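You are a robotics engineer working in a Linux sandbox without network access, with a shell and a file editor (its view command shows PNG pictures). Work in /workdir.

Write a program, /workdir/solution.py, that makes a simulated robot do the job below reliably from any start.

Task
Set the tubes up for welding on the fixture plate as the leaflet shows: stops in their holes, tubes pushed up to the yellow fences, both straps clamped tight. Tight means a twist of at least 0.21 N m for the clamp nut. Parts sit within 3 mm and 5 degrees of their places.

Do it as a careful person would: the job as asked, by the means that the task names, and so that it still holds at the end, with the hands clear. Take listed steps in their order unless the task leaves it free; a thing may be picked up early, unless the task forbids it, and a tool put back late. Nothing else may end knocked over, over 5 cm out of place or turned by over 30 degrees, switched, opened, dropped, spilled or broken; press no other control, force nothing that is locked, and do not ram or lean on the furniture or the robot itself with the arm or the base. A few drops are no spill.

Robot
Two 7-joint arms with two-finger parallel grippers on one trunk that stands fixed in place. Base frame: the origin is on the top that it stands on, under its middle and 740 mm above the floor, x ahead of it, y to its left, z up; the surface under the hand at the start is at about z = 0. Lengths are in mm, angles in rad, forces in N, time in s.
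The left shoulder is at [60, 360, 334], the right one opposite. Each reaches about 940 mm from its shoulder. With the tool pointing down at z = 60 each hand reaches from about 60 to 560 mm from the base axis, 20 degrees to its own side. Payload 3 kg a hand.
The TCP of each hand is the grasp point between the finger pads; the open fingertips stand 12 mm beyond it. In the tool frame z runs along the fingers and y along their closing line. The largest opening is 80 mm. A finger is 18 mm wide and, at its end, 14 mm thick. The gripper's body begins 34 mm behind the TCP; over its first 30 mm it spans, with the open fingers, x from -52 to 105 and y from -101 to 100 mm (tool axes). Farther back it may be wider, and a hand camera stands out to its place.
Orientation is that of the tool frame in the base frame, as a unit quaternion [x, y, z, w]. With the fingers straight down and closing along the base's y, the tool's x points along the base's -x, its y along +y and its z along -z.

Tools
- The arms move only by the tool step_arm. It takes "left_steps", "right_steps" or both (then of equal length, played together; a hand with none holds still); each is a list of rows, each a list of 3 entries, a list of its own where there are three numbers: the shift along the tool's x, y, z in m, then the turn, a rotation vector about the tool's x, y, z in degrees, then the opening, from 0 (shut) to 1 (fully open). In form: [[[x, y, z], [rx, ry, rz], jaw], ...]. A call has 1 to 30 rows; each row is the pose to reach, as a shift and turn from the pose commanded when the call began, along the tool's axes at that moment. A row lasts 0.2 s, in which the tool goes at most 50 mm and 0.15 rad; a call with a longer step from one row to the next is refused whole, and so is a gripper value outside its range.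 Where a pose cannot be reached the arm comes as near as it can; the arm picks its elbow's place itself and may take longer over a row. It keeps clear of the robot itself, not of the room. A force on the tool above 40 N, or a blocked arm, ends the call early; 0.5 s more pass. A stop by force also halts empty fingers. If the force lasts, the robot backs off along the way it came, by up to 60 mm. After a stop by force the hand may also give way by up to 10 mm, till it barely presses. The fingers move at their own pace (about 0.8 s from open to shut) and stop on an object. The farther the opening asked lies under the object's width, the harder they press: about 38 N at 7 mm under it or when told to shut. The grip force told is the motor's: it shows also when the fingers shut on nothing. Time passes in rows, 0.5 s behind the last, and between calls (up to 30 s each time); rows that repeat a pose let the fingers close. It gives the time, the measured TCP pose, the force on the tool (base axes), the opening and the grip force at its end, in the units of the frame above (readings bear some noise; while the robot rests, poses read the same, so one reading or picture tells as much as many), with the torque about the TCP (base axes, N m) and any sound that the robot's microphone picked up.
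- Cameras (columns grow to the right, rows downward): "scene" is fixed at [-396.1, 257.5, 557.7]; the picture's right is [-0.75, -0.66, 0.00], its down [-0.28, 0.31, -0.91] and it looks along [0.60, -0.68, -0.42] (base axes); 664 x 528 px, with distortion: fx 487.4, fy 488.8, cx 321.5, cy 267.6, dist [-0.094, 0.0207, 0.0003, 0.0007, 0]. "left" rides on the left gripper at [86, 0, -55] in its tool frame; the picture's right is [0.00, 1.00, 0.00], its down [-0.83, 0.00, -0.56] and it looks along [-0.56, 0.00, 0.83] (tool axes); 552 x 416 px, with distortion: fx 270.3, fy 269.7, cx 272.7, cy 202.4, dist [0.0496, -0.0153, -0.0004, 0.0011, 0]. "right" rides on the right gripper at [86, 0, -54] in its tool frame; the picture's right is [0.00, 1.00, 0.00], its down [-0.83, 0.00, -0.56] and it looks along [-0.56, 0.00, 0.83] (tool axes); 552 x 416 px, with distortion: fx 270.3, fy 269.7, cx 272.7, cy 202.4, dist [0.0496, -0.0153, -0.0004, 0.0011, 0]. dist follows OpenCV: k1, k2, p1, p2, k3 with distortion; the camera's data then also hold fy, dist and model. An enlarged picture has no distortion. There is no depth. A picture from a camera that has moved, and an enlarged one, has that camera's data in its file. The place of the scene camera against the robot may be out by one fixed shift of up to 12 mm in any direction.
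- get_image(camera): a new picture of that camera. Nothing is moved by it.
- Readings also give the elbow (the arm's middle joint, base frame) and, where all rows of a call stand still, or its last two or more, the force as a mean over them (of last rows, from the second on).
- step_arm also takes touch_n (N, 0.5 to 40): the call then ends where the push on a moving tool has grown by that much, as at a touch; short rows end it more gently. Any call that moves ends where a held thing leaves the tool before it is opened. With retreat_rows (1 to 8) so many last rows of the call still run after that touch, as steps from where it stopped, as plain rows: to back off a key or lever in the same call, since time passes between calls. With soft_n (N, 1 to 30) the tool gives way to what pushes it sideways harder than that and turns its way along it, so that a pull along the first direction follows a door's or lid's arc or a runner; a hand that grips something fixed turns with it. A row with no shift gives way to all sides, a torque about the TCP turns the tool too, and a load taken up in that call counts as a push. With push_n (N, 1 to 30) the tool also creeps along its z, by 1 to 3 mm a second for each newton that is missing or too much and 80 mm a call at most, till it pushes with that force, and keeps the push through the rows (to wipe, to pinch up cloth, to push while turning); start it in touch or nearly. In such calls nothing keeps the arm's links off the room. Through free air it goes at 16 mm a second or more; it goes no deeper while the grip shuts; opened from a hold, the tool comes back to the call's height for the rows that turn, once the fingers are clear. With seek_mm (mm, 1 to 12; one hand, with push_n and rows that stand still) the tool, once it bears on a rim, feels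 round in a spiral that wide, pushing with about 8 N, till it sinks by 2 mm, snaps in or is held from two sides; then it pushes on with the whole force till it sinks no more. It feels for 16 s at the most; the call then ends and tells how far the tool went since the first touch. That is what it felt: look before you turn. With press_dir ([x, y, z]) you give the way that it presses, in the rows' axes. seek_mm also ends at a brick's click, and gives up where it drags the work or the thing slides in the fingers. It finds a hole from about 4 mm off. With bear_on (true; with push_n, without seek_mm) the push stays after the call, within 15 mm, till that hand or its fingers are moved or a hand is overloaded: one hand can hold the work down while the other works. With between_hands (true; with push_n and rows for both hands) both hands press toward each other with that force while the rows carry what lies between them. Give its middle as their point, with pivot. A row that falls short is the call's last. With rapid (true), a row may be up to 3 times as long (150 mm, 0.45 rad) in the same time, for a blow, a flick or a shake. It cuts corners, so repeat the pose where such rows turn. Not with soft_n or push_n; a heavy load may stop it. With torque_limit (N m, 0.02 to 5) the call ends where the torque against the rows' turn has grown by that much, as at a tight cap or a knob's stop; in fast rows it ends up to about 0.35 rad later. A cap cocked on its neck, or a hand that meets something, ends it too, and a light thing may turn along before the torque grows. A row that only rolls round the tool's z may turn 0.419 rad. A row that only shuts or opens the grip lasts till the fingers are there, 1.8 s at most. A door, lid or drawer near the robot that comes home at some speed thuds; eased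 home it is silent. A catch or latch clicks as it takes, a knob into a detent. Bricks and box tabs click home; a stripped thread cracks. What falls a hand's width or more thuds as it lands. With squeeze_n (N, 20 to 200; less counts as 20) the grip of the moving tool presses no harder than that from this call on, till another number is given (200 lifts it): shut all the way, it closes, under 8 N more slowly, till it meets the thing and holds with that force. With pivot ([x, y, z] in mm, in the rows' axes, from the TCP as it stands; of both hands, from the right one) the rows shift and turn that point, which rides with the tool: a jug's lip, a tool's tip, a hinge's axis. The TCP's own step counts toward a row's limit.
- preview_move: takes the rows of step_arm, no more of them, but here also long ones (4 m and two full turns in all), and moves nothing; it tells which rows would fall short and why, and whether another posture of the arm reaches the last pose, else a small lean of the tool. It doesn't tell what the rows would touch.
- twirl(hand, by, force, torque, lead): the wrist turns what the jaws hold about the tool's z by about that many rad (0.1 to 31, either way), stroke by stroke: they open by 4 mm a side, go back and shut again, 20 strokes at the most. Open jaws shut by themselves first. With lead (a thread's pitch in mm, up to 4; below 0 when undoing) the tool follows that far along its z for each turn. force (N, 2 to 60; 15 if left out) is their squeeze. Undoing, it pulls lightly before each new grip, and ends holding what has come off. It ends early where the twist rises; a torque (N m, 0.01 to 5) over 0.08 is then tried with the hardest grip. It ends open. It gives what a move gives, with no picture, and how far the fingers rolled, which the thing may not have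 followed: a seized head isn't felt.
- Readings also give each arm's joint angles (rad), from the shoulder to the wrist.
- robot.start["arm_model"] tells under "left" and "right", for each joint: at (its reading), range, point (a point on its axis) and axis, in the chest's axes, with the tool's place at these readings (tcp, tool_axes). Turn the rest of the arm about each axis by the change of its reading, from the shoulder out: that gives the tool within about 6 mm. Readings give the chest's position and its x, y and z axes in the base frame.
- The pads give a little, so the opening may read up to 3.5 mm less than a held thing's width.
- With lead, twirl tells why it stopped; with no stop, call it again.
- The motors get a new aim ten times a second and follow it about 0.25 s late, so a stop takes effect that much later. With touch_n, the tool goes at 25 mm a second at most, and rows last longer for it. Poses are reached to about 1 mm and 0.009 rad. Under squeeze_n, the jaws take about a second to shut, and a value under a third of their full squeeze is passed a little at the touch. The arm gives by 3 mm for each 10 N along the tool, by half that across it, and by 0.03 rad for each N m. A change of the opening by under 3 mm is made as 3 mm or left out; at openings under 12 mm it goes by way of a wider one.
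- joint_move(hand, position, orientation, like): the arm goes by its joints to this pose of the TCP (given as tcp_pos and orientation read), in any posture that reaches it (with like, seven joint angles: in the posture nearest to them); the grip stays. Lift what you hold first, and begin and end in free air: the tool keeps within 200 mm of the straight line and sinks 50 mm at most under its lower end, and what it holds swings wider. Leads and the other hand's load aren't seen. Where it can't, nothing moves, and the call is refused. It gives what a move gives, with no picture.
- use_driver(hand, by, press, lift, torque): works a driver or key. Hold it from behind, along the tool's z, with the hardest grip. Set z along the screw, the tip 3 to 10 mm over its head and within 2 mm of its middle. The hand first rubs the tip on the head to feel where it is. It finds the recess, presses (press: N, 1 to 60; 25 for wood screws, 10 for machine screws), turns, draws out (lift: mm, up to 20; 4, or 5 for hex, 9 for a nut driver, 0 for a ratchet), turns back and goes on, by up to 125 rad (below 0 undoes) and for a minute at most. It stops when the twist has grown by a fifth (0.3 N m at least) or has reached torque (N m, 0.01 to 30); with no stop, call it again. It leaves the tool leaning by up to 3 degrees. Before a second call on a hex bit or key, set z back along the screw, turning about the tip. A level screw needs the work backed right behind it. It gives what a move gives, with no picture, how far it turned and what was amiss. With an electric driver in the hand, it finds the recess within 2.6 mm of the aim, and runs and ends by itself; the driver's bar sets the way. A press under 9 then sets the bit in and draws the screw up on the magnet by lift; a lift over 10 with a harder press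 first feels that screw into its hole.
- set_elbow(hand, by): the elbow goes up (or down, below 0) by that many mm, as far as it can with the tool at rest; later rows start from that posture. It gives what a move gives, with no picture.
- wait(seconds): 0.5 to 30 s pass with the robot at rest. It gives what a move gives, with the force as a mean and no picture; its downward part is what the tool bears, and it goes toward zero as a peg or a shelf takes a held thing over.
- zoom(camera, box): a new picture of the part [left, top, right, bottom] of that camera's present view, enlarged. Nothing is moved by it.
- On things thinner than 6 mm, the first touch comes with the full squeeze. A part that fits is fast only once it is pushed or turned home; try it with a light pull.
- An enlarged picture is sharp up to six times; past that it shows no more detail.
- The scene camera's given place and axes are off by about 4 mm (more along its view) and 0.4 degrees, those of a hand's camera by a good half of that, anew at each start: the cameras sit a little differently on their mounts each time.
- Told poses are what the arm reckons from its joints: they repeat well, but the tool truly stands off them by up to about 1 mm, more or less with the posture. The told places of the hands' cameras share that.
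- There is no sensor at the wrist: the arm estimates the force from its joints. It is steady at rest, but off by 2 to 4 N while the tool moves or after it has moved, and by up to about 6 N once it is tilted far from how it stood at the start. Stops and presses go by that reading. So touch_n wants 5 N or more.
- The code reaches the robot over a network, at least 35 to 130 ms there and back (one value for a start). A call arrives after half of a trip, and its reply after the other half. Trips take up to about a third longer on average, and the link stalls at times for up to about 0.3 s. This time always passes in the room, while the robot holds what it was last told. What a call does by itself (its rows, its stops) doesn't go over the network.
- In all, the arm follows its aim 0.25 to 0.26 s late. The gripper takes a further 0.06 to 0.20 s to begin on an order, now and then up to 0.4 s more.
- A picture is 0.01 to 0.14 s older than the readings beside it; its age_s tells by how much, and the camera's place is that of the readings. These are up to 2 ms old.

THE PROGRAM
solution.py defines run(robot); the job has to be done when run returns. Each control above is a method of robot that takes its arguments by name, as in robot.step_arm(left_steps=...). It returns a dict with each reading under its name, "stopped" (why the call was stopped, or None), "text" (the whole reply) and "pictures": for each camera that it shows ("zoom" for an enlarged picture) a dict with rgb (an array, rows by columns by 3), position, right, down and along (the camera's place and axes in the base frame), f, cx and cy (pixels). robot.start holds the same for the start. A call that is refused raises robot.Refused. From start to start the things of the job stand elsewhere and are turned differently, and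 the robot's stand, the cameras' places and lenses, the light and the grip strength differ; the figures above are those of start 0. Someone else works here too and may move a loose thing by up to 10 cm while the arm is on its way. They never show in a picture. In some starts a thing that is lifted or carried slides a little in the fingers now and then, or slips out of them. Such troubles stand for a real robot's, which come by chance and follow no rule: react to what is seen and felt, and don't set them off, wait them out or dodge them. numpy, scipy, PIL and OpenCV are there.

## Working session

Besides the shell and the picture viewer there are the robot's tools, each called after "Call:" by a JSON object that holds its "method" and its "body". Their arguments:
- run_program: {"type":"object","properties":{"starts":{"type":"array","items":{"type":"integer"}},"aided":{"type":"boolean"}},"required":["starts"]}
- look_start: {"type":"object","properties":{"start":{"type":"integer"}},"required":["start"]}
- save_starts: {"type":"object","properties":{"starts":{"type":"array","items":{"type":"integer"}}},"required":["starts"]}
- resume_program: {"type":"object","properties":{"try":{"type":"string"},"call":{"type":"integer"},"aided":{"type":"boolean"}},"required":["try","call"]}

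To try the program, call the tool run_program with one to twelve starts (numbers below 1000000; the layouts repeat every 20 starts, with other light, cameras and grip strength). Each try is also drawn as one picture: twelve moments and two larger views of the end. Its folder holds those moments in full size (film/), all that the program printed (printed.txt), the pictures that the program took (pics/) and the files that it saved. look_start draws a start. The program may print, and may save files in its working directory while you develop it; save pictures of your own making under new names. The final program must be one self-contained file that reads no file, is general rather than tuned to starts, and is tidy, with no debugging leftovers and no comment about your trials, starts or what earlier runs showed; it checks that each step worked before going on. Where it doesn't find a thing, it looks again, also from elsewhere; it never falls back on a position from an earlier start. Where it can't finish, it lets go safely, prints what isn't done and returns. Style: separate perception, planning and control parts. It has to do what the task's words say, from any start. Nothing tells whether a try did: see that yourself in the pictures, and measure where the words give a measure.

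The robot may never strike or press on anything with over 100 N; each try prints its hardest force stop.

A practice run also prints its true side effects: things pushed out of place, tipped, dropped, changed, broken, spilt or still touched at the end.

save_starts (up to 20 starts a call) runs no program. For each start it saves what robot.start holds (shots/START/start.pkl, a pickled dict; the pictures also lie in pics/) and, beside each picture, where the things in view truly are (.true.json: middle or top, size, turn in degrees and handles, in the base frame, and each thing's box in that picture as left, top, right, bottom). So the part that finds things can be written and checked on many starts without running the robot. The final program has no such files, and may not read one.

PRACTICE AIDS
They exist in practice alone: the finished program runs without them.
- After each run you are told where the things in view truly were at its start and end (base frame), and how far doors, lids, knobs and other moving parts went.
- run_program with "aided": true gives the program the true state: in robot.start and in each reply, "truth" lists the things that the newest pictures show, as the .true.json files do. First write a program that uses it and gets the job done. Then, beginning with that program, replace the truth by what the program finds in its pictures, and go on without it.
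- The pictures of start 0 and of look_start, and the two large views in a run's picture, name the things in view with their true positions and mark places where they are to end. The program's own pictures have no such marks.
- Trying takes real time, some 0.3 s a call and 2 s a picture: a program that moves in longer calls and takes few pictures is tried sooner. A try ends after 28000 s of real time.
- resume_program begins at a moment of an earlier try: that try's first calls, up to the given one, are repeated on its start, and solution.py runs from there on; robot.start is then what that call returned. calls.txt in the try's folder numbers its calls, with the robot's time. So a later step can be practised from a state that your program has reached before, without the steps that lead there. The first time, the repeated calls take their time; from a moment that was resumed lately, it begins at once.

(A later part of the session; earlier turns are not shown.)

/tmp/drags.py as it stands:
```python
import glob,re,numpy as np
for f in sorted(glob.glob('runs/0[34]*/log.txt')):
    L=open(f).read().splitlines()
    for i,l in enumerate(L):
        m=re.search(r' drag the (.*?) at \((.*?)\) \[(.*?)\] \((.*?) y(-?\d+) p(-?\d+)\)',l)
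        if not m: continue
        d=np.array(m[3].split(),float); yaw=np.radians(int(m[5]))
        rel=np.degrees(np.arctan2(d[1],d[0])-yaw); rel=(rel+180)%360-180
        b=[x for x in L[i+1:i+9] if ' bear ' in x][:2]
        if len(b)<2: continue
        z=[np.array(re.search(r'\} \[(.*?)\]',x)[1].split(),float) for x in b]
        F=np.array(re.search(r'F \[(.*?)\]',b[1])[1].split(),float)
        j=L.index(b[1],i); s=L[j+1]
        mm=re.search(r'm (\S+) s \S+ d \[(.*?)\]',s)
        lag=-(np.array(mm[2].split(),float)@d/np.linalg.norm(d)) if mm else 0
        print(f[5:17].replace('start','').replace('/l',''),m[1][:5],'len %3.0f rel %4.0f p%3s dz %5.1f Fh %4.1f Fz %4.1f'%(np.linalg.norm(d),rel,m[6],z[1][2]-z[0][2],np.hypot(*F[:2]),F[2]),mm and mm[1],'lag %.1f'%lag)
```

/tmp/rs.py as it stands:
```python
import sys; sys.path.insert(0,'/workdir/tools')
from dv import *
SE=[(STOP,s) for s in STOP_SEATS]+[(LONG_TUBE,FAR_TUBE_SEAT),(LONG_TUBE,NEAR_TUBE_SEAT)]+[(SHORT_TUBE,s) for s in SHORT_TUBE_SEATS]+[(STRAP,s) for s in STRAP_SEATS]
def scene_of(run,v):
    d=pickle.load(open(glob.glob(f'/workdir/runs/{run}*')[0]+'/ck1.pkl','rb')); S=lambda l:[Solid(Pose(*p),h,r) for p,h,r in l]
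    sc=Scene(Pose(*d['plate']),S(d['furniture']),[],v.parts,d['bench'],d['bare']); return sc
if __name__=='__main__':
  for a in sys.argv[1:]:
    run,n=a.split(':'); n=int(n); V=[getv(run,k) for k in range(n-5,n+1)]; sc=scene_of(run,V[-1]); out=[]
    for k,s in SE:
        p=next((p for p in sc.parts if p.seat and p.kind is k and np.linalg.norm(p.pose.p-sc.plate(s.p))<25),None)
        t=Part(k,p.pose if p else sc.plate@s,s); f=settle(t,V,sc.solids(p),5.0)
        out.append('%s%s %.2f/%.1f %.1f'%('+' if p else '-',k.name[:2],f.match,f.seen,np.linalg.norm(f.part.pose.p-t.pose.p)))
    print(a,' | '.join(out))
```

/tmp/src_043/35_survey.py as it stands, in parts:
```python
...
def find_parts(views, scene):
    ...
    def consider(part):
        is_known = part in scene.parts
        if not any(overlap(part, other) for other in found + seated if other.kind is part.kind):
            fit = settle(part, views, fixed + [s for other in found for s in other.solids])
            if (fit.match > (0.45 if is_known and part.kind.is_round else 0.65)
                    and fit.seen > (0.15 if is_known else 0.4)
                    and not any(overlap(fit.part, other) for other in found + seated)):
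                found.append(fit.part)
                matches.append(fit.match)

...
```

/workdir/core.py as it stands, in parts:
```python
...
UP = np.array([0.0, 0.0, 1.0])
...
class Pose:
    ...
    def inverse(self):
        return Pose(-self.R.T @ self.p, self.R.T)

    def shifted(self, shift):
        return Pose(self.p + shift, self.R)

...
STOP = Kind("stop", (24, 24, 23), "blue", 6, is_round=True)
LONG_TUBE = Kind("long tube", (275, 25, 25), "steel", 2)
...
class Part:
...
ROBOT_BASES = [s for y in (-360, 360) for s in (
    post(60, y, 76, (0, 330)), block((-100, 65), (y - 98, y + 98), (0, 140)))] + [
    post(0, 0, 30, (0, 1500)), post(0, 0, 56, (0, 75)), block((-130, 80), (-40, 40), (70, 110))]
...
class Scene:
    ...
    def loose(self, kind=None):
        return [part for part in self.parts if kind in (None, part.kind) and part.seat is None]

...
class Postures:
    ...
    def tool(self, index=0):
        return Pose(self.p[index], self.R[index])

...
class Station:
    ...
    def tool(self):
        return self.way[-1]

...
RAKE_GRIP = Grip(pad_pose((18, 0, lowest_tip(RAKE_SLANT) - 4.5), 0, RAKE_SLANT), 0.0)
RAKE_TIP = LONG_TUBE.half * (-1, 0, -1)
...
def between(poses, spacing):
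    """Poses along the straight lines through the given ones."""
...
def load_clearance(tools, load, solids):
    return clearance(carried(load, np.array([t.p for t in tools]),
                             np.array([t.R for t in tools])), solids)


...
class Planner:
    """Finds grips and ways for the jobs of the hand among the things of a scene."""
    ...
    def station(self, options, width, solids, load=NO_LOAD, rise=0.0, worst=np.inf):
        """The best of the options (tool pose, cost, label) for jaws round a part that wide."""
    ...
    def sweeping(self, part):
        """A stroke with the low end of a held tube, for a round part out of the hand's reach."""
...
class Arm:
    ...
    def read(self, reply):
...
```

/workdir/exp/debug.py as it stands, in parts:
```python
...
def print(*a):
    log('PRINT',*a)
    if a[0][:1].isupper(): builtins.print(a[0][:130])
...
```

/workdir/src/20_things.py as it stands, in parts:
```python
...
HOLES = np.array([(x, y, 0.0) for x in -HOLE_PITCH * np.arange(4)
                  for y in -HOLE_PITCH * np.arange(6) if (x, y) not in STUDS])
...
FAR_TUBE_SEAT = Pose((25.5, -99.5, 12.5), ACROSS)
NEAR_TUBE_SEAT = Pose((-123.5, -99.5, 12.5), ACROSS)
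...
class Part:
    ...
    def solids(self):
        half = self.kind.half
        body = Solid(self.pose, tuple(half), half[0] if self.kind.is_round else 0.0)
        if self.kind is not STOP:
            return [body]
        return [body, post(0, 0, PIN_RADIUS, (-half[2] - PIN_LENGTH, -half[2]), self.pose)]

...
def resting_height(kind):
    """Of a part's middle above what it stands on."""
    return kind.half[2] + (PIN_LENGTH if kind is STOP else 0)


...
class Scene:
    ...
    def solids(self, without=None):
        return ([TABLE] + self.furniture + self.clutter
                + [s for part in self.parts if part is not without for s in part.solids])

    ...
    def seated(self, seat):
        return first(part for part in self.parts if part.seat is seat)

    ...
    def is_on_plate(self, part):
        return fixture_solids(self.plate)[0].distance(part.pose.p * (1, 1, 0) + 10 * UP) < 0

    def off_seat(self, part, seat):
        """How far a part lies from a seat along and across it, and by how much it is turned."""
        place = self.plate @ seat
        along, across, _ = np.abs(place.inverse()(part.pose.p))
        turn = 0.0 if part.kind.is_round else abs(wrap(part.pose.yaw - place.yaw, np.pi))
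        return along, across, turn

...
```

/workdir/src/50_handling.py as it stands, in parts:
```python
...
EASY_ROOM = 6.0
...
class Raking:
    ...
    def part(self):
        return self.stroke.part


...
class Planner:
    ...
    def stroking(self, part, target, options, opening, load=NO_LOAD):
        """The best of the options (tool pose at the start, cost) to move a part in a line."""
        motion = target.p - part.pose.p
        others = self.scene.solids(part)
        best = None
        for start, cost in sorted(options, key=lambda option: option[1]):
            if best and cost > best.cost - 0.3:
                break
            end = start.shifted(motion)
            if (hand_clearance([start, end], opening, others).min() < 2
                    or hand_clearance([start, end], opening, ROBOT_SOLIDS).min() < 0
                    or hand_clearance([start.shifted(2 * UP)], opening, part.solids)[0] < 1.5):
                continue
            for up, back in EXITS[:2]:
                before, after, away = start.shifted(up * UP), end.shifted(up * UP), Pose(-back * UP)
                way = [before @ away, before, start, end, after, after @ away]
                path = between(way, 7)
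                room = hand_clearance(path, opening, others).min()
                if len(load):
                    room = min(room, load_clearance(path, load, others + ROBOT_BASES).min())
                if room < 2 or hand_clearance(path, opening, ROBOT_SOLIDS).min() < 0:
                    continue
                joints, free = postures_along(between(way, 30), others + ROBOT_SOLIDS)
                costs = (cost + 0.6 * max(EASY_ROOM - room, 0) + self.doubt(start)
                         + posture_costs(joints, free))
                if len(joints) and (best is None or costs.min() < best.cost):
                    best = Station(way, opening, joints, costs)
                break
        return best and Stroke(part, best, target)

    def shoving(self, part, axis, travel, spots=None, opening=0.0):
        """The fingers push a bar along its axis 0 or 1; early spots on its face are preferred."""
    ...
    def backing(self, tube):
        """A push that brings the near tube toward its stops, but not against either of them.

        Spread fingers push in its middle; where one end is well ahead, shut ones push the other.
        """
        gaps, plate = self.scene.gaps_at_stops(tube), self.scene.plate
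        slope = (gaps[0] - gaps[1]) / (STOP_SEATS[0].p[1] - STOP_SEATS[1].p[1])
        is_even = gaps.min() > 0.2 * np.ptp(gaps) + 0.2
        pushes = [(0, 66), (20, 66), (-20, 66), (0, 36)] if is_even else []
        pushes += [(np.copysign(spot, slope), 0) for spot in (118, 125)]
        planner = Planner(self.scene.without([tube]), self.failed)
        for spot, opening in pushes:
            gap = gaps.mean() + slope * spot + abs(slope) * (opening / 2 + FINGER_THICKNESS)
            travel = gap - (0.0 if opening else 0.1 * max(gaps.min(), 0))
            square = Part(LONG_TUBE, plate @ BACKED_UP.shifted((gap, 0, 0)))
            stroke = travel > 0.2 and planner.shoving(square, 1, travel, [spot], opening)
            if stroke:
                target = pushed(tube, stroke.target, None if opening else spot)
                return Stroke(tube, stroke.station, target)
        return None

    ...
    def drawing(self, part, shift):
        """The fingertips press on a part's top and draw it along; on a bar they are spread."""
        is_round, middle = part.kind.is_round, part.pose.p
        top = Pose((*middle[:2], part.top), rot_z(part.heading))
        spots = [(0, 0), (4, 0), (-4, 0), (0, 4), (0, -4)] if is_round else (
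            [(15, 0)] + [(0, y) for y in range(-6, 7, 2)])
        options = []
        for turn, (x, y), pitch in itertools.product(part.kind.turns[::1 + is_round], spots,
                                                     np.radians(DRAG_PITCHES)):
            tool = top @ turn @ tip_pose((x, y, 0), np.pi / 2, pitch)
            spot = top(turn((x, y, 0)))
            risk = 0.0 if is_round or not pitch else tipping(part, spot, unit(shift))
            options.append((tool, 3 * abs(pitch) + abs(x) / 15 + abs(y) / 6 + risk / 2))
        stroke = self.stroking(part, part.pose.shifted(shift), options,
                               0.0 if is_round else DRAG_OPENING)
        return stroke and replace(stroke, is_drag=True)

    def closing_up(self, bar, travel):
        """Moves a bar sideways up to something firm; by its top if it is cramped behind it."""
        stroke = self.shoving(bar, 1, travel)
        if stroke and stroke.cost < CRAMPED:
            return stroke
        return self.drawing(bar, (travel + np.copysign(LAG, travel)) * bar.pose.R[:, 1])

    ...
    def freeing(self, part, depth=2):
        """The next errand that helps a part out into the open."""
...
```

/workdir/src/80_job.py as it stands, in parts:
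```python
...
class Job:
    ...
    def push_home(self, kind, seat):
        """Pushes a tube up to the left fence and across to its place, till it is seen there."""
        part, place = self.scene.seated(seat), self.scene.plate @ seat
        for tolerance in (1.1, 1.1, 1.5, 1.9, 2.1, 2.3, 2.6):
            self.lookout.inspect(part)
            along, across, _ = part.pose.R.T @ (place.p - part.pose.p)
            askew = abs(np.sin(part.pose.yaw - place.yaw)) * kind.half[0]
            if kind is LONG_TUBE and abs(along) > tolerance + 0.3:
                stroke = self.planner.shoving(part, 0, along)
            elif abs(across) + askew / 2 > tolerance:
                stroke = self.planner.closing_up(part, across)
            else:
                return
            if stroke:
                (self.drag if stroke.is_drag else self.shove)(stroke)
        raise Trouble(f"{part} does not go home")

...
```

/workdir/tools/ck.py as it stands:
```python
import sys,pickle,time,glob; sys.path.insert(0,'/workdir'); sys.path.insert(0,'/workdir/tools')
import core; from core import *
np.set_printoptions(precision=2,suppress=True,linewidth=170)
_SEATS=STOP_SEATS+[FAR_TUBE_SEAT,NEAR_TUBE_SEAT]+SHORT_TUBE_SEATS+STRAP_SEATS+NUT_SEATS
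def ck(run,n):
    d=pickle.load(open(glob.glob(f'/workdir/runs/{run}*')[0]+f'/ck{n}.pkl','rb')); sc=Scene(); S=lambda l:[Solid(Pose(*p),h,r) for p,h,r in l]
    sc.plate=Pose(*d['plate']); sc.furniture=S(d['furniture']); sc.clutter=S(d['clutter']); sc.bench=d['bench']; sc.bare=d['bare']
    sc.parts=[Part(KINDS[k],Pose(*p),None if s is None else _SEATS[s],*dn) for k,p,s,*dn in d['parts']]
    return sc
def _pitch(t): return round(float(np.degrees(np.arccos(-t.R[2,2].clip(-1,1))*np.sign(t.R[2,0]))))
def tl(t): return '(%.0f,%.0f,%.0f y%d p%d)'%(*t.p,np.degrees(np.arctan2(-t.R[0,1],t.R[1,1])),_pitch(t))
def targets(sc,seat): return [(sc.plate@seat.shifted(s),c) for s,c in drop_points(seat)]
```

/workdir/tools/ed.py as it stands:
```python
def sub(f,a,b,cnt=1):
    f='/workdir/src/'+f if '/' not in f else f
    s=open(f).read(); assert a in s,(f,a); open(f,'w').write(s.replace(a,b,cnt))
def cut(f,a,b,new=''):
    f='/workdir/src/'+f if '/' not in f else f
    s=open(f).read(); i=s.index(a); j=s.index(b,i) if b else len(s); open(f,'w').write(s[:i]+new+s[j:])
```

```bash
cd /workdir; awk '/== put_in stop/{c++} c>=5' runs/045_start183/log.txt | grep -v -E "shift" | cut -c1-180 | sed -n 1,110p
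```

```text
 207 == put_in stop [ -50.  -200.    11.5] ck5
 207 freeing the stop at (215, -416) Transfer the stop at (215, -416) 1s
 207 freeing the stop at (169, -374) Transfer the stop at (215, -416) 9s
 207 pick the stop at (215, -416) cost 0.6 0.4 0.2 (215,-416,37.6 y119 p-15) -> (236,-1,29.1 y59 p-15) open 40.0 40.0
 224   settle v21 stop m 0.83 s 0.69 d [-0.3   0.75 -0.  ] at [ 214.25 -414.85   31.66] e 0.60
 228   descend gap -0.1 off [ 0.01 -0.65] cmd [ 0.7  -1.35  0.11] deg 0.10 F [-0.4  0.4  0.8] 
 231   picked w 22.6 F [-0.8  0.3 -0.3]
 239   swing True [ 1.36  0.02 -0.64  2.84  0.55 -0.23  0.44] [ 1.55  0.02 -0.85  2.84  0.49 -0.22  0.48] None
 239   swing True [ 1.36  0.02 -0.64  2.84  0.55 -0.23  0.44] [ 1.55  0.02 -0.85  2.84  0.49 -0.22  0.48] None
 243   held v22 m 1.00 s 0.58 d [-0.04 -0.03  0.01] deg [ 0.01 -0.03 -0.  ] e 0.60
 248   descend gap 0.2 off [-0.54 -0.8 ] cmd [-0.67 -0.2   0.04] deg 0.33 F [-0.2  0.7  0.9] 
 250 pick the stop at (235, -1) cost 0.0 0.2 0.2 (235,-1,29.2 y60 p0) -> (315,-416,37.7 y29 p0) open 40.0 40.0
 253   settle v23 stop m 0.98 s 1.00 d [-0.36 -0.05 -0.  ] at [235.09  -0.85  23.16] e 0.60
 258   descend gap 0.7 off [-0.22  0.09] cmd [-0.18 -0.19  0.51] deg 0.13 F [-0.4 -0.3 -0.1] 
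 261   picked w 22.6 F [0.2 0.8 0.5]
 269   held v24 m 1.00 s 0.56 d [-0.16  0.02 -0.08] deg [-0.    0.01  0.  ] e 0.60
 275   descend gap -0.1 off [ 0.38 -0.2 ] cmd [ 1.05 -0.12  0.06] deg 0.21 F [0.2 0.  0.4] 
 277 == put_in stop [-150.  -200.    11.5] ck6
 277 freeing the stop at (168, -373) Raking the stop at (168, -373) 3s
 277 rake the stop at (168, -373) [ -0. -78.   0.] (276,-341,113.0 y0 p-5) cost 3.2
 277 pick the long tube at (445, 77) cost 0.0 0.8 0.8 (464,76,23.1 y-2 p30) -> (464,76,23.1 y-2 p30) open 41.0 41.0
 288   settle v25 long tube m 1.00 s 0.69 d [-0.02 -0.49  0.  ] at [444.58  76.69  12.66] e 0.60
 292   descend gap 0.1 off [ 0.25 -0.01] cmd [-0.05 -0.19  0.32] deg 0.53 F [-0.1  0.   0.3] 
 295   picked w 25.2 F [-0.1 -1.2 -3.9]
 305   held v26 m 0.85 s 0.32 d [-0.01 -0.06  0.12] deg [-0.02 -0.19  0.01] e 0.60
 306   play False [ 279.63 -340.53  161.56] want [ 276.25 -340.68  117.  ] F [ 0.4 -0.4 -2.9] in row 6 : changed by as much as was asked
 310   play True [ 274.92 -340.27  118.32] want [ 276.25 -340.68  117.  ] F [-1.9  0.  -1.7] 
 312   descend gap 0.7 off [-0.08 -0.53] cmd [ 1.33 -0.4  -1.32] deg 0.43 F [-1.   0.4 -1.3] 
 318   play True [ 275.47 -418.97  114.  ] want [ 276.25 -418.68  113.  ] F [ 0.71  0.81 -2.78] 
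 330   held v27 m 1.00 s 0.35 d [-0.01 -0.1   0.01] deg [ 0.1 -0.2 -0.2] e 0.60
 335   descend gap 0.3 off [-0.48  0.65] cmd [-0.44  0.17 -0.01] deg 0.45 F [-0.2 -0.8 -1. ] 
 355   swing True [ 0.5   0.04  0.38  2.03 -0.1   1.12 -0.53] [ 0.77  0.04  0.1   2.02 -0.09  1.12 -0.54] None
 357   review v33 True 
 357 stock v33 17s [2, 2, 3, 2, 2] plate [ 365.51 -216.32   20.16] clutter []
 357 pick the stop at (168, -444) cost 1.9 1.4 0.4 (170,-444,28.2 y-14 p48) -> (216,-418,36.7 y-60 p48) open 40.0 40.0
 380   settle v34 stop m 1.00 s 1.00 d [ 0.13  0.54 -0.  ] at [ 168.43 -443.14   23.16] e 0.60
 385   descend gap 0.3 off [ 0.36 -0.71] cmd [ 0.14 -0.17  0.64] deg 0.09 F [-0.3 -0.6 -0.2] 
 387   picked w 22.6 F [-0.6 -1.1 -0.4]
 389   held v35 m 1.00 s 0.65 d [-0.23 -0.02  0.44] deg [ 0.   -0.04  0.  ] e 0.60
 395   descend gap 0.7 off [-0.02 -0.42] cmd [0.15 0.17 0.37] deg 0.31 F [-0.9  0.7  0.7] 
 398 == put_in stop [ -50.  -250.    11.5] ck7
 398 freeing the stop at (80, -465) Raking the stop at (80, -465) 8s
 398 rake the stop at (80, -465) [78.  0.  0.] (72,-583,122.6 y-78 p-10) cost 10.4
 398 pick the long tube at (445, 78) cost 0.0 1.0 1.0 (425,80,23.1 y176 p30) -> (425,80,23.1 y176 p30) open 35.0 35.0
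 410   settle v36 long tube m 0.00 s 0.69 d [0. 0. 0.] at [444.86  78.4   12.66] e 0.60
 410 PRINT Looking again: the long tube at (445, 78) is no longer there.
 426   swing True [ 1.48  0.09 -0.54  2.03 -0.63  0.78 -1.79] [ 1.29  0.08 -0.34  2.02 -0.66  0.79 -1.77] None
 431   review v42 True 
 431 stock v42 17s [1, 2, 2, 2, 2] plate [ 365.51 -216.32   20.16] clutter []
 468   review v48 True 
 468 stock v48 21s [1, 2, 3, 2, 2] plate [ 365.51 -216.32   20.16] clutter []
 468 == put_in stop [ -50.  -250.    11.5] ck8
 468 freeing the stop at (80, -465) Raking the stop at (80, -465) 6s
 468 rake the stop at (80, -465) [78.  0.  0.] (72,-583,122.6 y-78 p-10) cost 10.4
 468 pick the long tube at (474, -51) cost 0.0 0.4 0.4 (455,-49,23.1 y172 p30) -> (455,-49,23.1 y172 p30) open 41.0 41.0
 498   settle v49 long tube m 1.00 s 0.69 d [-0.17 -1.32 -0.  ] at [473.74 -52.54  12.66] e 0.60
 502   descend gap 0.5 off [ 0.26 -0.13] cmd [ 0.38 -0.44  0.06] deg 0.24 F [-1.  -0.7  0.8] 
 506   picked w 25.2 F [-1.3 -0.3 -3.2]
 518   held v50 m 0.75 s 0.31 d [-0.   -0.18  0.04] deg [ 0.03 -0.11 -0.11] e 0.60
 523   descend gap 0.6 off [ 0.23 -0.28] cmd [-0.65 -0.94  0.4 ] deg 0.28 F [-1.6  0.3 -2.5] 
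 529   play True [ 150.96 -580.59  123.48] want [ 150.01 -581.49  123.33] F [-1.91  0.1  -2.4 ] 
 546   held v51 m 1.00 s 0.32 d [-0.11  0.7   0.2 ] deg [0.03 0.03 0.17] e 0.60
 551   descend gap -0.0 off [-0.41  0.04] cmd [-0.34 -0.69 -0.41] deg 0.27 F [-1.7 -1.  -2.8] 
 576   swing True [-0.19  0.02  1.11  2.    0.45  1.53  0.81] [0.21 0.01 0.71 1.99 0.45 1.53 0.81] None
 576   review v57 True 
 576 stock v57 17s [1, 2, 3, 2, 2] plate [ 365.51 -216.32   20.16] clutter []
 576 freeing the stop at (159, -442) NoneType None 2s
 576 PRINT Looking again: no stop can be gripped.
 611   review v63 True 
 611 stock v63 19s [1, 2, 3, 2, 2] plate [ 365.51 -216.32   20.16] clutter []
 611 == put_in stop [ -50.  -250.    11.5] ck9
 611 freeing the stop at (166, -439) Raking the stop at (166, -439) 4s
 611 rake the stop at (166, -439) [  -0. -103.    0.] (260,-385,113.0 y11 p-5) cost 8.1
 611 pick the long tube at (473, -50) cost 0.0 0.4 0.4 (454,-47,23.1 y172 p30) -> (454,-47,23.1 y172 p30) open 41.0 41.0
 633   settle v64 long tube m 0.99 s 0.69 d [-0.15 -1.12  0.  ] at [473.06 -51.1   12.66] e 0.60
 638   descend gap 0.5 off [-0.05 -0.27] cmd [ 0.13 -0.59 -0.03] deg 0.33 F [-1.  -0.5 -0.5] 
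 641   picked w 25.2 F [-0.5 -0.9 -3.4]
 655   held v65 m 0.89 s 0.35 d [-0.13 -0.56  1.53] deg [-0.23 -0.36  0.23] e 0.60
 660   descend gap -0.4 off [-0.2   0.25] cmd [ 0.9  -0.54 -0.96] deg 0.30 F [0.1 0.9 0. ] 
 669   play True [ 257.21 -489.04  115.47] want [ 259.09 -488.8   115.9 ] F [-0.84  0.11 -3.48] 
 685   held v66 m 1.00 s 0.35 d [ 0.51  0.97 -0.88] deg [ 0.21  0.3  -0.08] e 0.60
 690   descend gap 0.5 off [-0.97 -0.18] cmd [-0.02 -0.27  0.  ] deg 0.12 F [-1.2 -0.1 -1.3] 
 714   swing True [-0.19  0.02  1.11  2.    0.45  1.53  0.81] [0.52 0.01 0.4  1.99 0.46 1.53 0.81] None
 714   review v72 False 
 714 stock v72 18s [2, 2, 3, 2, 2] plate [ 365.51 -216.32   20.16] clutter []
 714 freeing the stop at (221, -406) NoneType None 27s
 714 PRINT Looking again: no stop can be gripped.
 770   review v78 True 
 770 stock v78 13s [2, 2, 3, 2, 2] plate [ 365.51 -216.32   20.16] clutter []
 770 == put_in stop [-150.  -200.    11.5] ck10
 770 pick the stop at (222, -400) cost 0.6 0.6 0.4 (222,-401,37.6 y134 p-15) -> (215,-416,37.6 y119 p-15) open 40.0 40.0
 793   settle v79 stop m 0.54 s 0.49 d [ -9.6   10.95 -11.  ] at [ 212.06 -389.42   20.66] e 0.60
 793 PRINT Planning anew: the stop at (212, -389) lies otherwise than it seemed.
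 793 == put_in stop [-150.  -200.    11.5] ck11
 793 freeing the stop at (212, -389) NoneType None 37s
 793 PRINT Looking again: no stop can be gripped.
 847   swing True [0.55 0.04 0.49 1.98 0.49 1.47 0.91] [0.76 0.04 0.29 1.97 0.5  1.48 0.91] None
 847   review v85 True 
 847 stock v85 17s [2, 2, 2, 2, 2] plate [ 365.51 -216.32   20.16] clutter []
 884   swing True [ 1.2  -0.08 -0.23  2.17  0.67  1.04  1.41] [ 0.99 -0.08 -0.03  2.17  0.69  1.05  1.4 ] None
 884   review v91 True 
 884 stock v91 19s [2, 2, 3, 2, 2] plate [ 365.51 -216.32   20.16] clutter []
 884 == put_in stop [-150.  -200.    11.5] ck12
 884 pick the stop at (221, -388) cost 0.6 0.4 0.4 (222,-388,37.6 y-150 p-15) -> (215,-416,37.6 y119 p-15) open 40.0 40.0
 908   swing True [0.36 0.01 0.19 2.38 1.69 0.31 0.6 ] [ 0.75  0.01 -0.2   2.38  1.69  0.31  0.6 ] None
 912   settle v92 stop m 0.86 s 0.54 d [-13.79  -8.29 -11.  ] at [ 207.23 -396.42   20.66] e 0.60
 912 PRINT Planning anew: the stop at (207, -396) lies otherwise than it seemed.
 912 == put_in stop [-150.  -200.    11.5] ck13
 912 freeing the stop at (207, -396) NoneType None 32s
 912 PRINT Looking again: no stop can be gripped.
```

```bash
cd /workdir && cat tools/crop.py | head -20; python3 tools/crop.py 045_start183 "(200,-415,25)" 52 58 65 67 79 92
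```

```text
import sys; sys.path.insert(0,'/workdir/tools')
from dv import *
def crop(v,P,r=60,k=3,parts=True):
    u=v.project(np.array(P,float)[None])[0].astype(int); im=big(v,[(p,(0,255,0)) for p in v.parts] if parts else [],k=k); im=cv2.copyMakeBorder(im,r*k,r*k,r*k,r*k,0); u=np.clip(u,0,(551,415))*k+r*k
    return im[u[1]-r*k:u[1]+r*k,u[0]-r*k:u[0]+r*k]
if __name__=='__main__':
    P=eval(sys.argv[2]); ims=[crop(getv(sys.argv[1],int(n)),P,45) for n in sys.argv[3:]]; cv2.imwrite('/workdir/v/t.png',np.hstack(ims))
```

View /workdir/v/t.png

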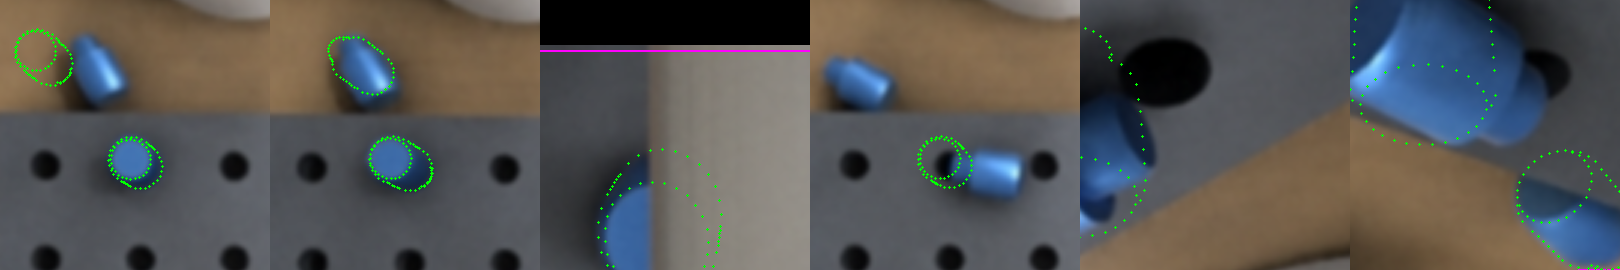

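```bash
cd /workdir && export OMP_NUM_THREADS=1 && cat > /tmp/t.py <<'E'
import sys; sys.path.insert(0,'tools')
from ck import *
for n in (6,8,9):
    sc=ck('045_start183',n); pl=Planner(sc)
    for p in sc.loose(STOP):
        s=pl.sweeping(p)
        if not s: print(n,p,None); continue
        load=Part(LONG_TUBE,RAKE_GRIP.tool.inverse()).balls; path=between(s.station.way,7)
        print(n,p,p.pose.R[:,2],s.target.p-p.pose.p,tl(s.station.way[2]),'c%.1f'%s.cost,'parts %.1f'%load_clearance(path,load,[x for q in sc.parts if q is not p for x in q.solids]).min(),'furn %.1f'%load_clearance(path,load,sc.furniture).min(),'base %.1f'%load_clearance(path,load,ROBOT_BASES).min(), 'tip',(s.station.way[2]@RAKE_GRIP.tool.inverse())(RAKE_TIP))
E
python3 /tmp/t.py; grep -h -A12 "rake the stop at (8" runs/04[035]_start1[246]3/log.txt runs/036_start103/log.txt | grep -E "rake the|pick the stop|freeing" | cut -c1-150; grep -h -A14 "rake the stop at (1[34]" runs/04[035]_start1[35]9/log.txt runs/036_start99/log.txt | grep -E "rake the|pick the stop|freeing" | cut -c1-150
```

```text
6 the stop at (168, -373) [0. 0. 1.] [ -0. -78.   0.] (276,-341,113 y0 p-5) c3.2 parts 49.7 furn 5.5 base 10.0 tip [ 160.32 -340.69    4.16]
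6 the stop at (80, -465) [-0. -0.  1.] [78.  0.  0.] (72,-582,123 y-78 p-10) c10.5 parts 80.0 furn 42.2 base 2.8 tip [  49.82 -479.13    4.16]
8 the stop at (80, -465) [-0. -0.  1.] [78.  0.  0.] (72,-583,123 y-78 p-10) c10.4 parts 78.1 furn 42.2 base 3.0 tip [  49.84 -479.36    4.16]
9 the stop at (166, -439) [0.91 0.42 0.  ] [  -0. -103.    0.] (260,-385,113 y11 p-5) c8.1 parts 2.5 furn 8.2 base 5.4 tip [ 147.49 -409.29    4.16]
 379 rake the stop at (80, -464) [78.  0.  0.] (72,-582,122.3 y-78 p-10) cost 10.9
 378 rake the stop at (81, -465) [78.  0.  0.] (73,-582,122.6 y-78 p-10) cost 10.4
 214 rake the stop at (80, -464) [78.  0.  0.] (72,-582,123.1 y-78 p-10) cost 10.9
 279 rake the stop at (82, -465) [53.  0.  0.] (74,-583,121.9 y-78 p-10) cost 10.1
 210 rake the stop at (136, -434) [  -0. -128.    0.] (260,-425,112.6 y-12 p-5) cost 10.1
 280 freeing the stop at (136, -436) Raking the stop at (136, -436) 3s
 280 rake the stop at (136, -436) [  -0. -128.    0.] (254,-425,122.2 y-12 p-10) cost 12.1
 240 rake the stop at (136, -435) [  -0. -128.    0.] (254,-425,122.5 y-12 p-10) cost 12.0
 328 freeing the stop at (63, -847) Transfer the stop at (63, -847) 4s
 328 pick the stop at (63, -847) cost 6.2 2.4 0.2 (55,-845,16.1 y125 p45) -> (86,-668,18.9 y90 p15) open 50.5 50.5
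 473 rake the stop at (136, -435) [  -0. -128.    0.] (255,-424,124.1 y-12 p-10) cost 10.7
 510 freeing the stop at (135, -436) Raking the stop at (135, -436) 3s
 510 rake the stop at (135, -436) [  -0. -128.    0.] (254,-425,124.1 y-12 p-10) cost 10.8
 593 freeing the stop at (136, -434) Raking the stop at (136, -434) 3s
 593 rake the stop at (136, -434) [  -0. -128.    0.] (254,-424,124.1 y-12 p-10) cost 11.1
 676 freeing the stop at (135, -435) Raking the stop at (135, -435) 3s
 676 rake the stop at (135, -435) [  -0. -128.    0.] (253,-428,124.1 y-12 p-10) cost 11.9
 757 rake the stop at (137, -434) [  -0. -128.    0.] (255,-424,124.1 y-12 p-10) cost 11.0
 856 freeing the stop at (131, -558) Transfer the stop at (131, -558) 1s
 856 pick the stop at (131, -558) cost 2.0 0.2 0.3 (131,-558,19.6 y-1 p0) -> (92,-648,19.6 y180 p0) open 40.0 40.0
```

```bash
cd /workdir && export OMP_NUM_THREADS=1 && cat > /tmp/e.py <<'E'
exec(open('tools/ed.py').read())
f='src/50_handling.py'
sub(f,'''        others = self.scene.solids(part)
        best = None
        for start, cost''','''        others = self.scene.solids(part)
        parts = [solid for other in self.scene.parts if other is not part for solid in other.solids]
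        best = None
        for start, cost''')
sub(f,'''                    room = min(room, load_clearance(path, load, others + ROBOT_BASES).min())
''','''                    room = min(room, load_clearance(path, load, others + ROBOT_BASES).min(),
                               load_clearance(path, load, parts).min() - EASY_ROOM)
''')
sub(f,'''        spots = [(0, 0), (4, 0), (-4, 0), (0, 4), (0, -4)] if is_round else (
            [(15, 0)] + [(0, y) for y in range(-6, 7, 2)])
''','''        if is_round:
            spots = [(0, 0), (4, 0), (-4, 0), (0, 4), (0, -4)]
        else:
            alongs = (0, 60, -60, 85, -85) if part.seat is NEAR_TUBE_SEAT else (0, 15)
            spots = itertools.product(alongs, range(-6, 7, 2))
''')
sub(f,'abs(x) / 15 + abs(y) / 6','abs(x) / 30 + abs(y) / 6')
f='src/80_job.py'
cut(f,'''            if kind is LONG_TUBE and abs(along) > tolerance + 0.3:''','''            if stroke:
                (self.drag''','''            is_short = kind is LONG_TUBE and abs(along) > tolerance + 0.3
            is_aside = abs(across) + askew / 2 > tolerance
            if not is_short and not is_aside:
                return
            across_first = is_aside and not (is_short and seat is FAR_TUBE_SEAT)
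            stroke = (across_first and self.planner.closing_up(part, across)
                      or is_short and self.planner.shoving(part, 0, along))
''')
sub(f,'''        """Pushes a tube up to the left fence and across to its place, till it is seen there."""''','''        """Pushes a tube up to the left fence and across to its place, till it is seen there.

        The near tube goes across first, so that it does not rub along its stops.
        """''')
f='src/20_things.py'
sub(f,'''    def off_seat(''','''    def is_sunk(self, part):
        """Whether a part would reach into the plate where that has no hole."""
        foot = self.plate.inverse()(part.pose(-resting_height(part.kind) * UP))
        return (self.is_on_plate(part) and part.bottom < self.plate.p[2] - 6
                and np.linalg.norm((HOLES - foot)[:, :2], axis=1).min() > 4)

    def off_seat(''')
f='src/35_survey.py'
sub(f,'''                    and fit.seen > (0.15 if is_known else 0.4)
''','''                    and fit.seen > (0.15 if is_known else 0.4)
                    and not (part.kind is STOP and scene.is_sunk(fit.part))
''')
E
python3 /tmp/e.py && ./build.sh exp/debug.py && cat > /tmp/t.py <<'E'
import sys; sys.path.insert(0,'tools')
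from ck import *
sc=ck('045_start178',13); pl=Planner(sc); t=sc.seated(NEAR_TUBE_SEAT)
for dy in (-11,-7,0):
    t.pose=sc.plate@NEAR_TUBE_SEAT.shifted((-2,dy,0)); t0=time.time()
    across=(t.pose.R.T@((sc.plate@NEAR_TUBE_SEAT).p-t.pose.p))[1]
    s=pl.closing_up(t,across)
    print(dy,s and (s.is_drag,tl(s.station.way[2]),round(s.cost,1),s.station.postures[s.station.costs.argmin()]),'%.0fs'%(time.time()-t0))
sc=ck('045_start183',9); pl=Planner(sc); e=pl.freeing(sc.loose(STOP)[0]); print(type(e).__name__,e.part)
E
python3 /tmp/t.py; cat tools/rs.py | head -30
```

```text
-11 (True, '(177,-460,60 y-179 p-15)', np.float64(6.2), array([-1.17,  0.09,  0.76,  2.83,  2.8 , -0.52, -0.09])) 3s
-7 (True, '(179,-456,60 y-179 p-15)', np.float64(6.7), array([ 0.85,  0.33, -1.48,  2.83, -2.78, -0.52, -0.99])) 3s
0 (True, '(177,-449,60 y-179 p-15)', np.float64(7.4), array([-1.41,  0.11,  1.07,  2.85,  2.77, -0.52,  0.01])) 4s
Transfer the stop at (215, -416)
# rs.py RUN FIRST LAST [-f] : repeats review + find_parts on saved views (-f forgets the loose parts)
import sys; sys.path.insert(0,'/workdir/tools')
from dv import *; from ck import ck; import core
def scene_at(run,n):
    sc=ck(run,1); v=getv(run,n); sc.parts=v.parts; sc.clutter=[]
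    for p in sc.parts:
        if p.seat: p.seat=min(SEATS[p.kind],key=lambda s:np.linalg.norm(((sc.plate@s).p-p.pose.p)*(1,.3,1)))
    return sc
def show(p): return '%s%s r%.0f t%.0f y%.0f'%(p.kind.name[:5],p.pose.p.round().astype(int).tolist(),np.degrees(np.arcsin(p.pose.R[2,1])),np.degrees(np.arcsin(p.pose.R[2,0])),np.degrees(p.pose.yaw))
def redo(run,a,b,forget=False):
    sc=scene_at(run,a); V=[getv(run,k) for k in range(a,b+1)]; t=time.time()
    if forget: sc.parts=[p for p in sc.parts if p.seat]
    L=Lookout(None,Planner(sc)); r=L.review_seats(V); sc.parts=[p for p in sc.parts if p.seat]+find_parts(V,sc)
    print(run,a,b,r,'%.0fs'%(time.time()-t),[sum(p.kind is k for p in sc.parts) for k in KINDS],'; '.join(show(p) for p in sc.loose() if '-a' in sys.argv or p.kind is not NUT)); return sc,V
if __name__=='__main__': redo(sys.argv[1],int(sys.argv[2]),int(sys.argv[3]),'-f' in sys.argv)
```

```bash
cd /workdir && export OMP_NUM_THREADS=1 && python3 tools/rs.py 045_start183 67 72 | cut -c1-200; python3 tools/rs.py 045_start183 80 85 | cut -c1-200; python3 tools/rs.py 045_start183 52 57 | cut -c1-200;  python3 tools/rs.py 045_start198 65 70 | cut -c1-300
```

```text
045_start183 67 72 False 12s [6, 2, 3, 2, 2] stop[172, -460, 12] r0 t-90 y109; stop[221, -389, 32] r-0 t-90 y-85; long [467, 14, 13] r0 t0 y175; long [472, -49, 13] r0 t0 y172; short[159, -92, 13] r0 
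045_start183 80 85 True 15s [6, 2, 2, 2, 2] stop[172, -460, 12] r0 t-90 y81; stop[221, -389, 32] r-0 t-90 y-92; long [472, -49, 13] r0 t0 y172; long [467, 14, 13] r0 t0 y175; short[493, -261, 13] r-0 
045_start183 52 57 True 11s [6, 2, 3, 2, 2] stop[159, -442, 12] r0 t-0 y-180; long [473, -50, 13] r0 t0 y172; long [467, 14, 13] r0 t0 y175; short[493, -261, 13] r-0 t-0 y69; short[368, -725, 13] r-0 
045_start198 65 70 False 14s [6, 2, 3, 2, 2] stop[433, -661, 12] r0 t-90 y-87; stop[281, -273, 32] r-0 t-90 y-0; stop[158, -296, 32] r-0 t-90 y63; stop[217, -496, 32] r-0 t-90 y-74; short[265, -433, 33] r-0 t0 y9; strap[432, -760, 6] r0 t-0 y2; strap[445, -603, 6] r0 t-0 y2
```

```bash
cd /workdir && grep -A7 "drag the short" runs/045_start163/log.txt | grep -v -E "shift|review" | cut -c1-170 | tail -38; grep -B3 -A3 "askew in" runs/045_start163/log.txt | cut -c1-170; grep -B2 "limit at" runs/045_start163/log.txt runs/045_start178/log.txt | cut -c19-210
```

```text
 924 drag the short tube at (370, -724) [ 52.4  107.95   0.  ] (370,-725,40.7 y-85 p-38) cost 3.3
 932   settle v79 short tube m 0.93 s 1.00 d [-0.61  0.27  0.  ] at [ 369.25 -723.49   13.19] e 0.71
 937   descend gap 0.1 off [-0.2   0.08] cmd [-0.2   0.01 -0.17] deg 0.14 F [ 0.  -0.9  3.6] 
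 938   bear True {} [ 369.4  -724.81   40.67] F [-1.34 -0.37 14.04] 
 945   bear True {} [ 418.58 -622.89   27.92] F [ -7.4 -19.   16.5] 
 947   settle v80 short tube m 0.00 s 1.00 d [0. 0. 0.] at [ 420.15 -614.82   13.19] e 0.00
 947 PRINT Looking again: the short tube at (420, -615) is no longer there.
--
 978 drag the short tube at (383, -713) [ 64.37 135.49   0.  ] (383,-715,40.2 y-85 p-22) cost 6.3
 999   settle v87 short tube m 0.89 s 1.00 d [-0.13 -0.54  0.  ] at [ 382.5  -713.56   13.19] e 0.68
1004   descend gap -0.0 off [-0.35 -0.2 ] cmd [-0.36  0.09  0.01] deg 0.19 F [1.4 1.9 3.3] 
1005   bear True {} [ 382.91 -715.5    39.98] F [-0.74  2.99 14.21] 
1013   bear False {} [ 436.27 -601.53   14.67] F [ 0.5 -2.4  3. ] in row 6 : passed its limit at 46 N (the readings are from after the stop)
1016   settle v88 short tube m 0.00 s 1.00 d [0. 0. 0.] at [ 446.46 -577.88   13.19] e 0.00
1016 PRINT Looking again: the short tube at (446, -578) is no longer there.
1035   swing True [ 0.6   0.04  0.28  2.02 -0.1   1.12 -0.53] [ 0.89  0.04 -0.02  2.03 -0.08  1.11 -0.54] None
--
1038 drag the short tube at (391, -707) [-6.61 79.73  0.  ] (391,-715,40.6 y-85 p-30) cost 3.0
1055   swing True [ 0.76  0.02 -0.57  2.31  0.21  1.19  0.82] [ 0.49  0.01 -0.3   2.31  0.21  1.19  0.83] None
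1060   settle v95 short tube m 0.93 s 1.00 d [ 0.04 -0.49  0.  ] at [ 390.59 -707.63   13.19] e 0.79
1066   descend gap -0.0 off [0.1  0.32] cmd [ 0.1  -0.22 -0.28] deg 0.12 F [-2.   0.1  3.2] 
1067   bear True {} [ 391.67 -714.78   40.47] F [-3.78  1.47 14.05] 
1071   bear True {} [ 383.42 -636.16   25.43] F [ 1.1 -0.5  5.7] 
1073   settle v96 short tube m 0.00 s 1.00 d [0. 0. 0.] at [ 383.64 -627.94   13.19] e 0.00
1073 PRINT Looking again: the short tube at (384, -628) is no longer there.
--
1098 drag the short tube at (389, -686) [-2.96 64.93  0.  ] (389,-686,37.7 y-87 p0) cost 1.8
1119   settle v103 short tube m 1.00 s 1.00 d [ 0.1  -1.66  0.  ] at [ 389.15 -687.49   13.19] e 1.00
1124   descend gap -0.1 off [-0.5  -0.29] cmd [-0.21 -0.3   0.12] deg 0.12 F [ 1.7 -0.6  4.4] 
1125   bear True {} [ 388.85 -687.88   37.37] F [-0.58  1.86 14.97] 
1129   bear True {} [ 386.68 -624.41   37.5 ] F [ 1.5 -4.6 13.7] 
1131   settle v104 short tube m 1.00 s 1.00 d [ 1.31 -6.48 -0.  ] at [ 386.57 -629.08   13.19] e 1.00
1131 pick the short tube at (387, -629) cost 1.4 0.2 1.8 (363,-631,20.7 y4 p0) -> (339,-440,40.7 y179 p0) open 41.0 41.0
1136   settle v105 short tube m 1.00 s 1.00 d [-0.39 -0.09  0.  ] at [ 386.19 -629.17   13.19] e 1.00
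1683   descend gap -0.4 off [-0.2  -0.14] cmd [-0.7  -0.05 -0.07] deg 0.35 F [ 0.9 -1.5  0.6] 
1686   picked w 28.9 F [ 1.  -1.5  0.9]
1694   held v129 m 0.50 s 0.50 d [-0.02 -0.01 -0.06] deg [0. 0. 0.] e 0.60
1694 PRINT Looking again: the nut sits askew in the fingers.
1700   held v130 m 1.00 s 0.50 d [0.02 0.15 0.06] deg [ 0.01 -0.02  0.  ] e 0.60
1700   shift [0. 0.]
1705   descend gap -0.1 off [0.05 0.12] cmd [-0.16 -0.42 -0.48] deg 0.27 F [3.  1.2 3.6] 
log.txt-1004   descend gap -0.0 off [-0.35 -0.2 ] cmd [-0.36  0.09  0.01] deg 0.19 F [1.4 1.9 3.3] 
log.txt-1005   bear True {} [ 382.91 -715.5    39.98] F [-0.74  2.99 14.21] 
log.txt:1013   bear False {} [ 436.27 -601.53   14.67] F [ 0.5 -2.4  3. ] in row 6 : passed its limit at 46 N (the readings are from after the stop)

log.txt- 674   descend gap 0.3 off [ 0.23 -0.41] cmd [-0.02  0.01  0.01] deg 0.10 F [-0.5 -1.4  0.7] 
log.txt- 676   bear True {} [ 353.05 -713.47   37.59] F [-3.98  2.46 13.76] 
log.txt: 677   bear False {} [ 353.94 -710.86   37.78] F [-0.7 -0.8  1.4] in row 3 : passed its limit at 40 N (the readings are from after the stop)
```

```bash
cd /workdir && python3 /tmp/drags.py | grep "^045" | sed 's/  */ /g'; python3 tools/dv.py 045_start163 87 88 95 96
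```

```text
045_142 strap len 100 rel 179 p-30 dz -0.1 Fh 3.0 Fz 17.4 1.00 lag 1.5
045_145 short len 80 rel 179 p-22 dz -0.2 Fh 5.3 Fz 13.9 1.00 lag 1.5
045_151 short len 50 rel 180 p-22 dz -0.3 Fh 3.9 Fz 15.7 1.00 lag 0.3
045_159 short len 65 rel 179 p-22 dz 0.3 Fh 4.8 Fz 16.5 1.00 lag -1.8
045_163 short len 120 rel 149 p-38 dz -12.8 Fh 20.4 Fz 16.5 0.00 lag -0.0
045_163 short len 150 rel 150 p-22 dz -25.3 Fh 2.5 Fz 3.0 0.00 lag -0.0
045_163 short len 80 rel 180 p-30 dz -15.0 Fh 1.2 Fz 5.7 0.00 lag -0.0
045_163 short len 65 rel 180 p 0 dz 0.1 Fh 4.8 Fz 13.7 1.00 lag 6.5
045_178 short len 37 rel 179 p 0 dz 0.2 Fh 1.1 Fz 1.4 0.00 lag -0.0
045_178 short len 37 rel 179 p 0 dz -0.2 Fh 2.5 Fz 16.3 1.00 lag 3.1
045_178 strap len 80 rel 179 p-22 dz -0.2 Fh 0.3 Fz 16.3 1.00 lag 2.0
045_198 short len 37 rel 179 p 0 dz 0.2 Fh 3.4 Fz 16.0 1.00 lag 0.3
```

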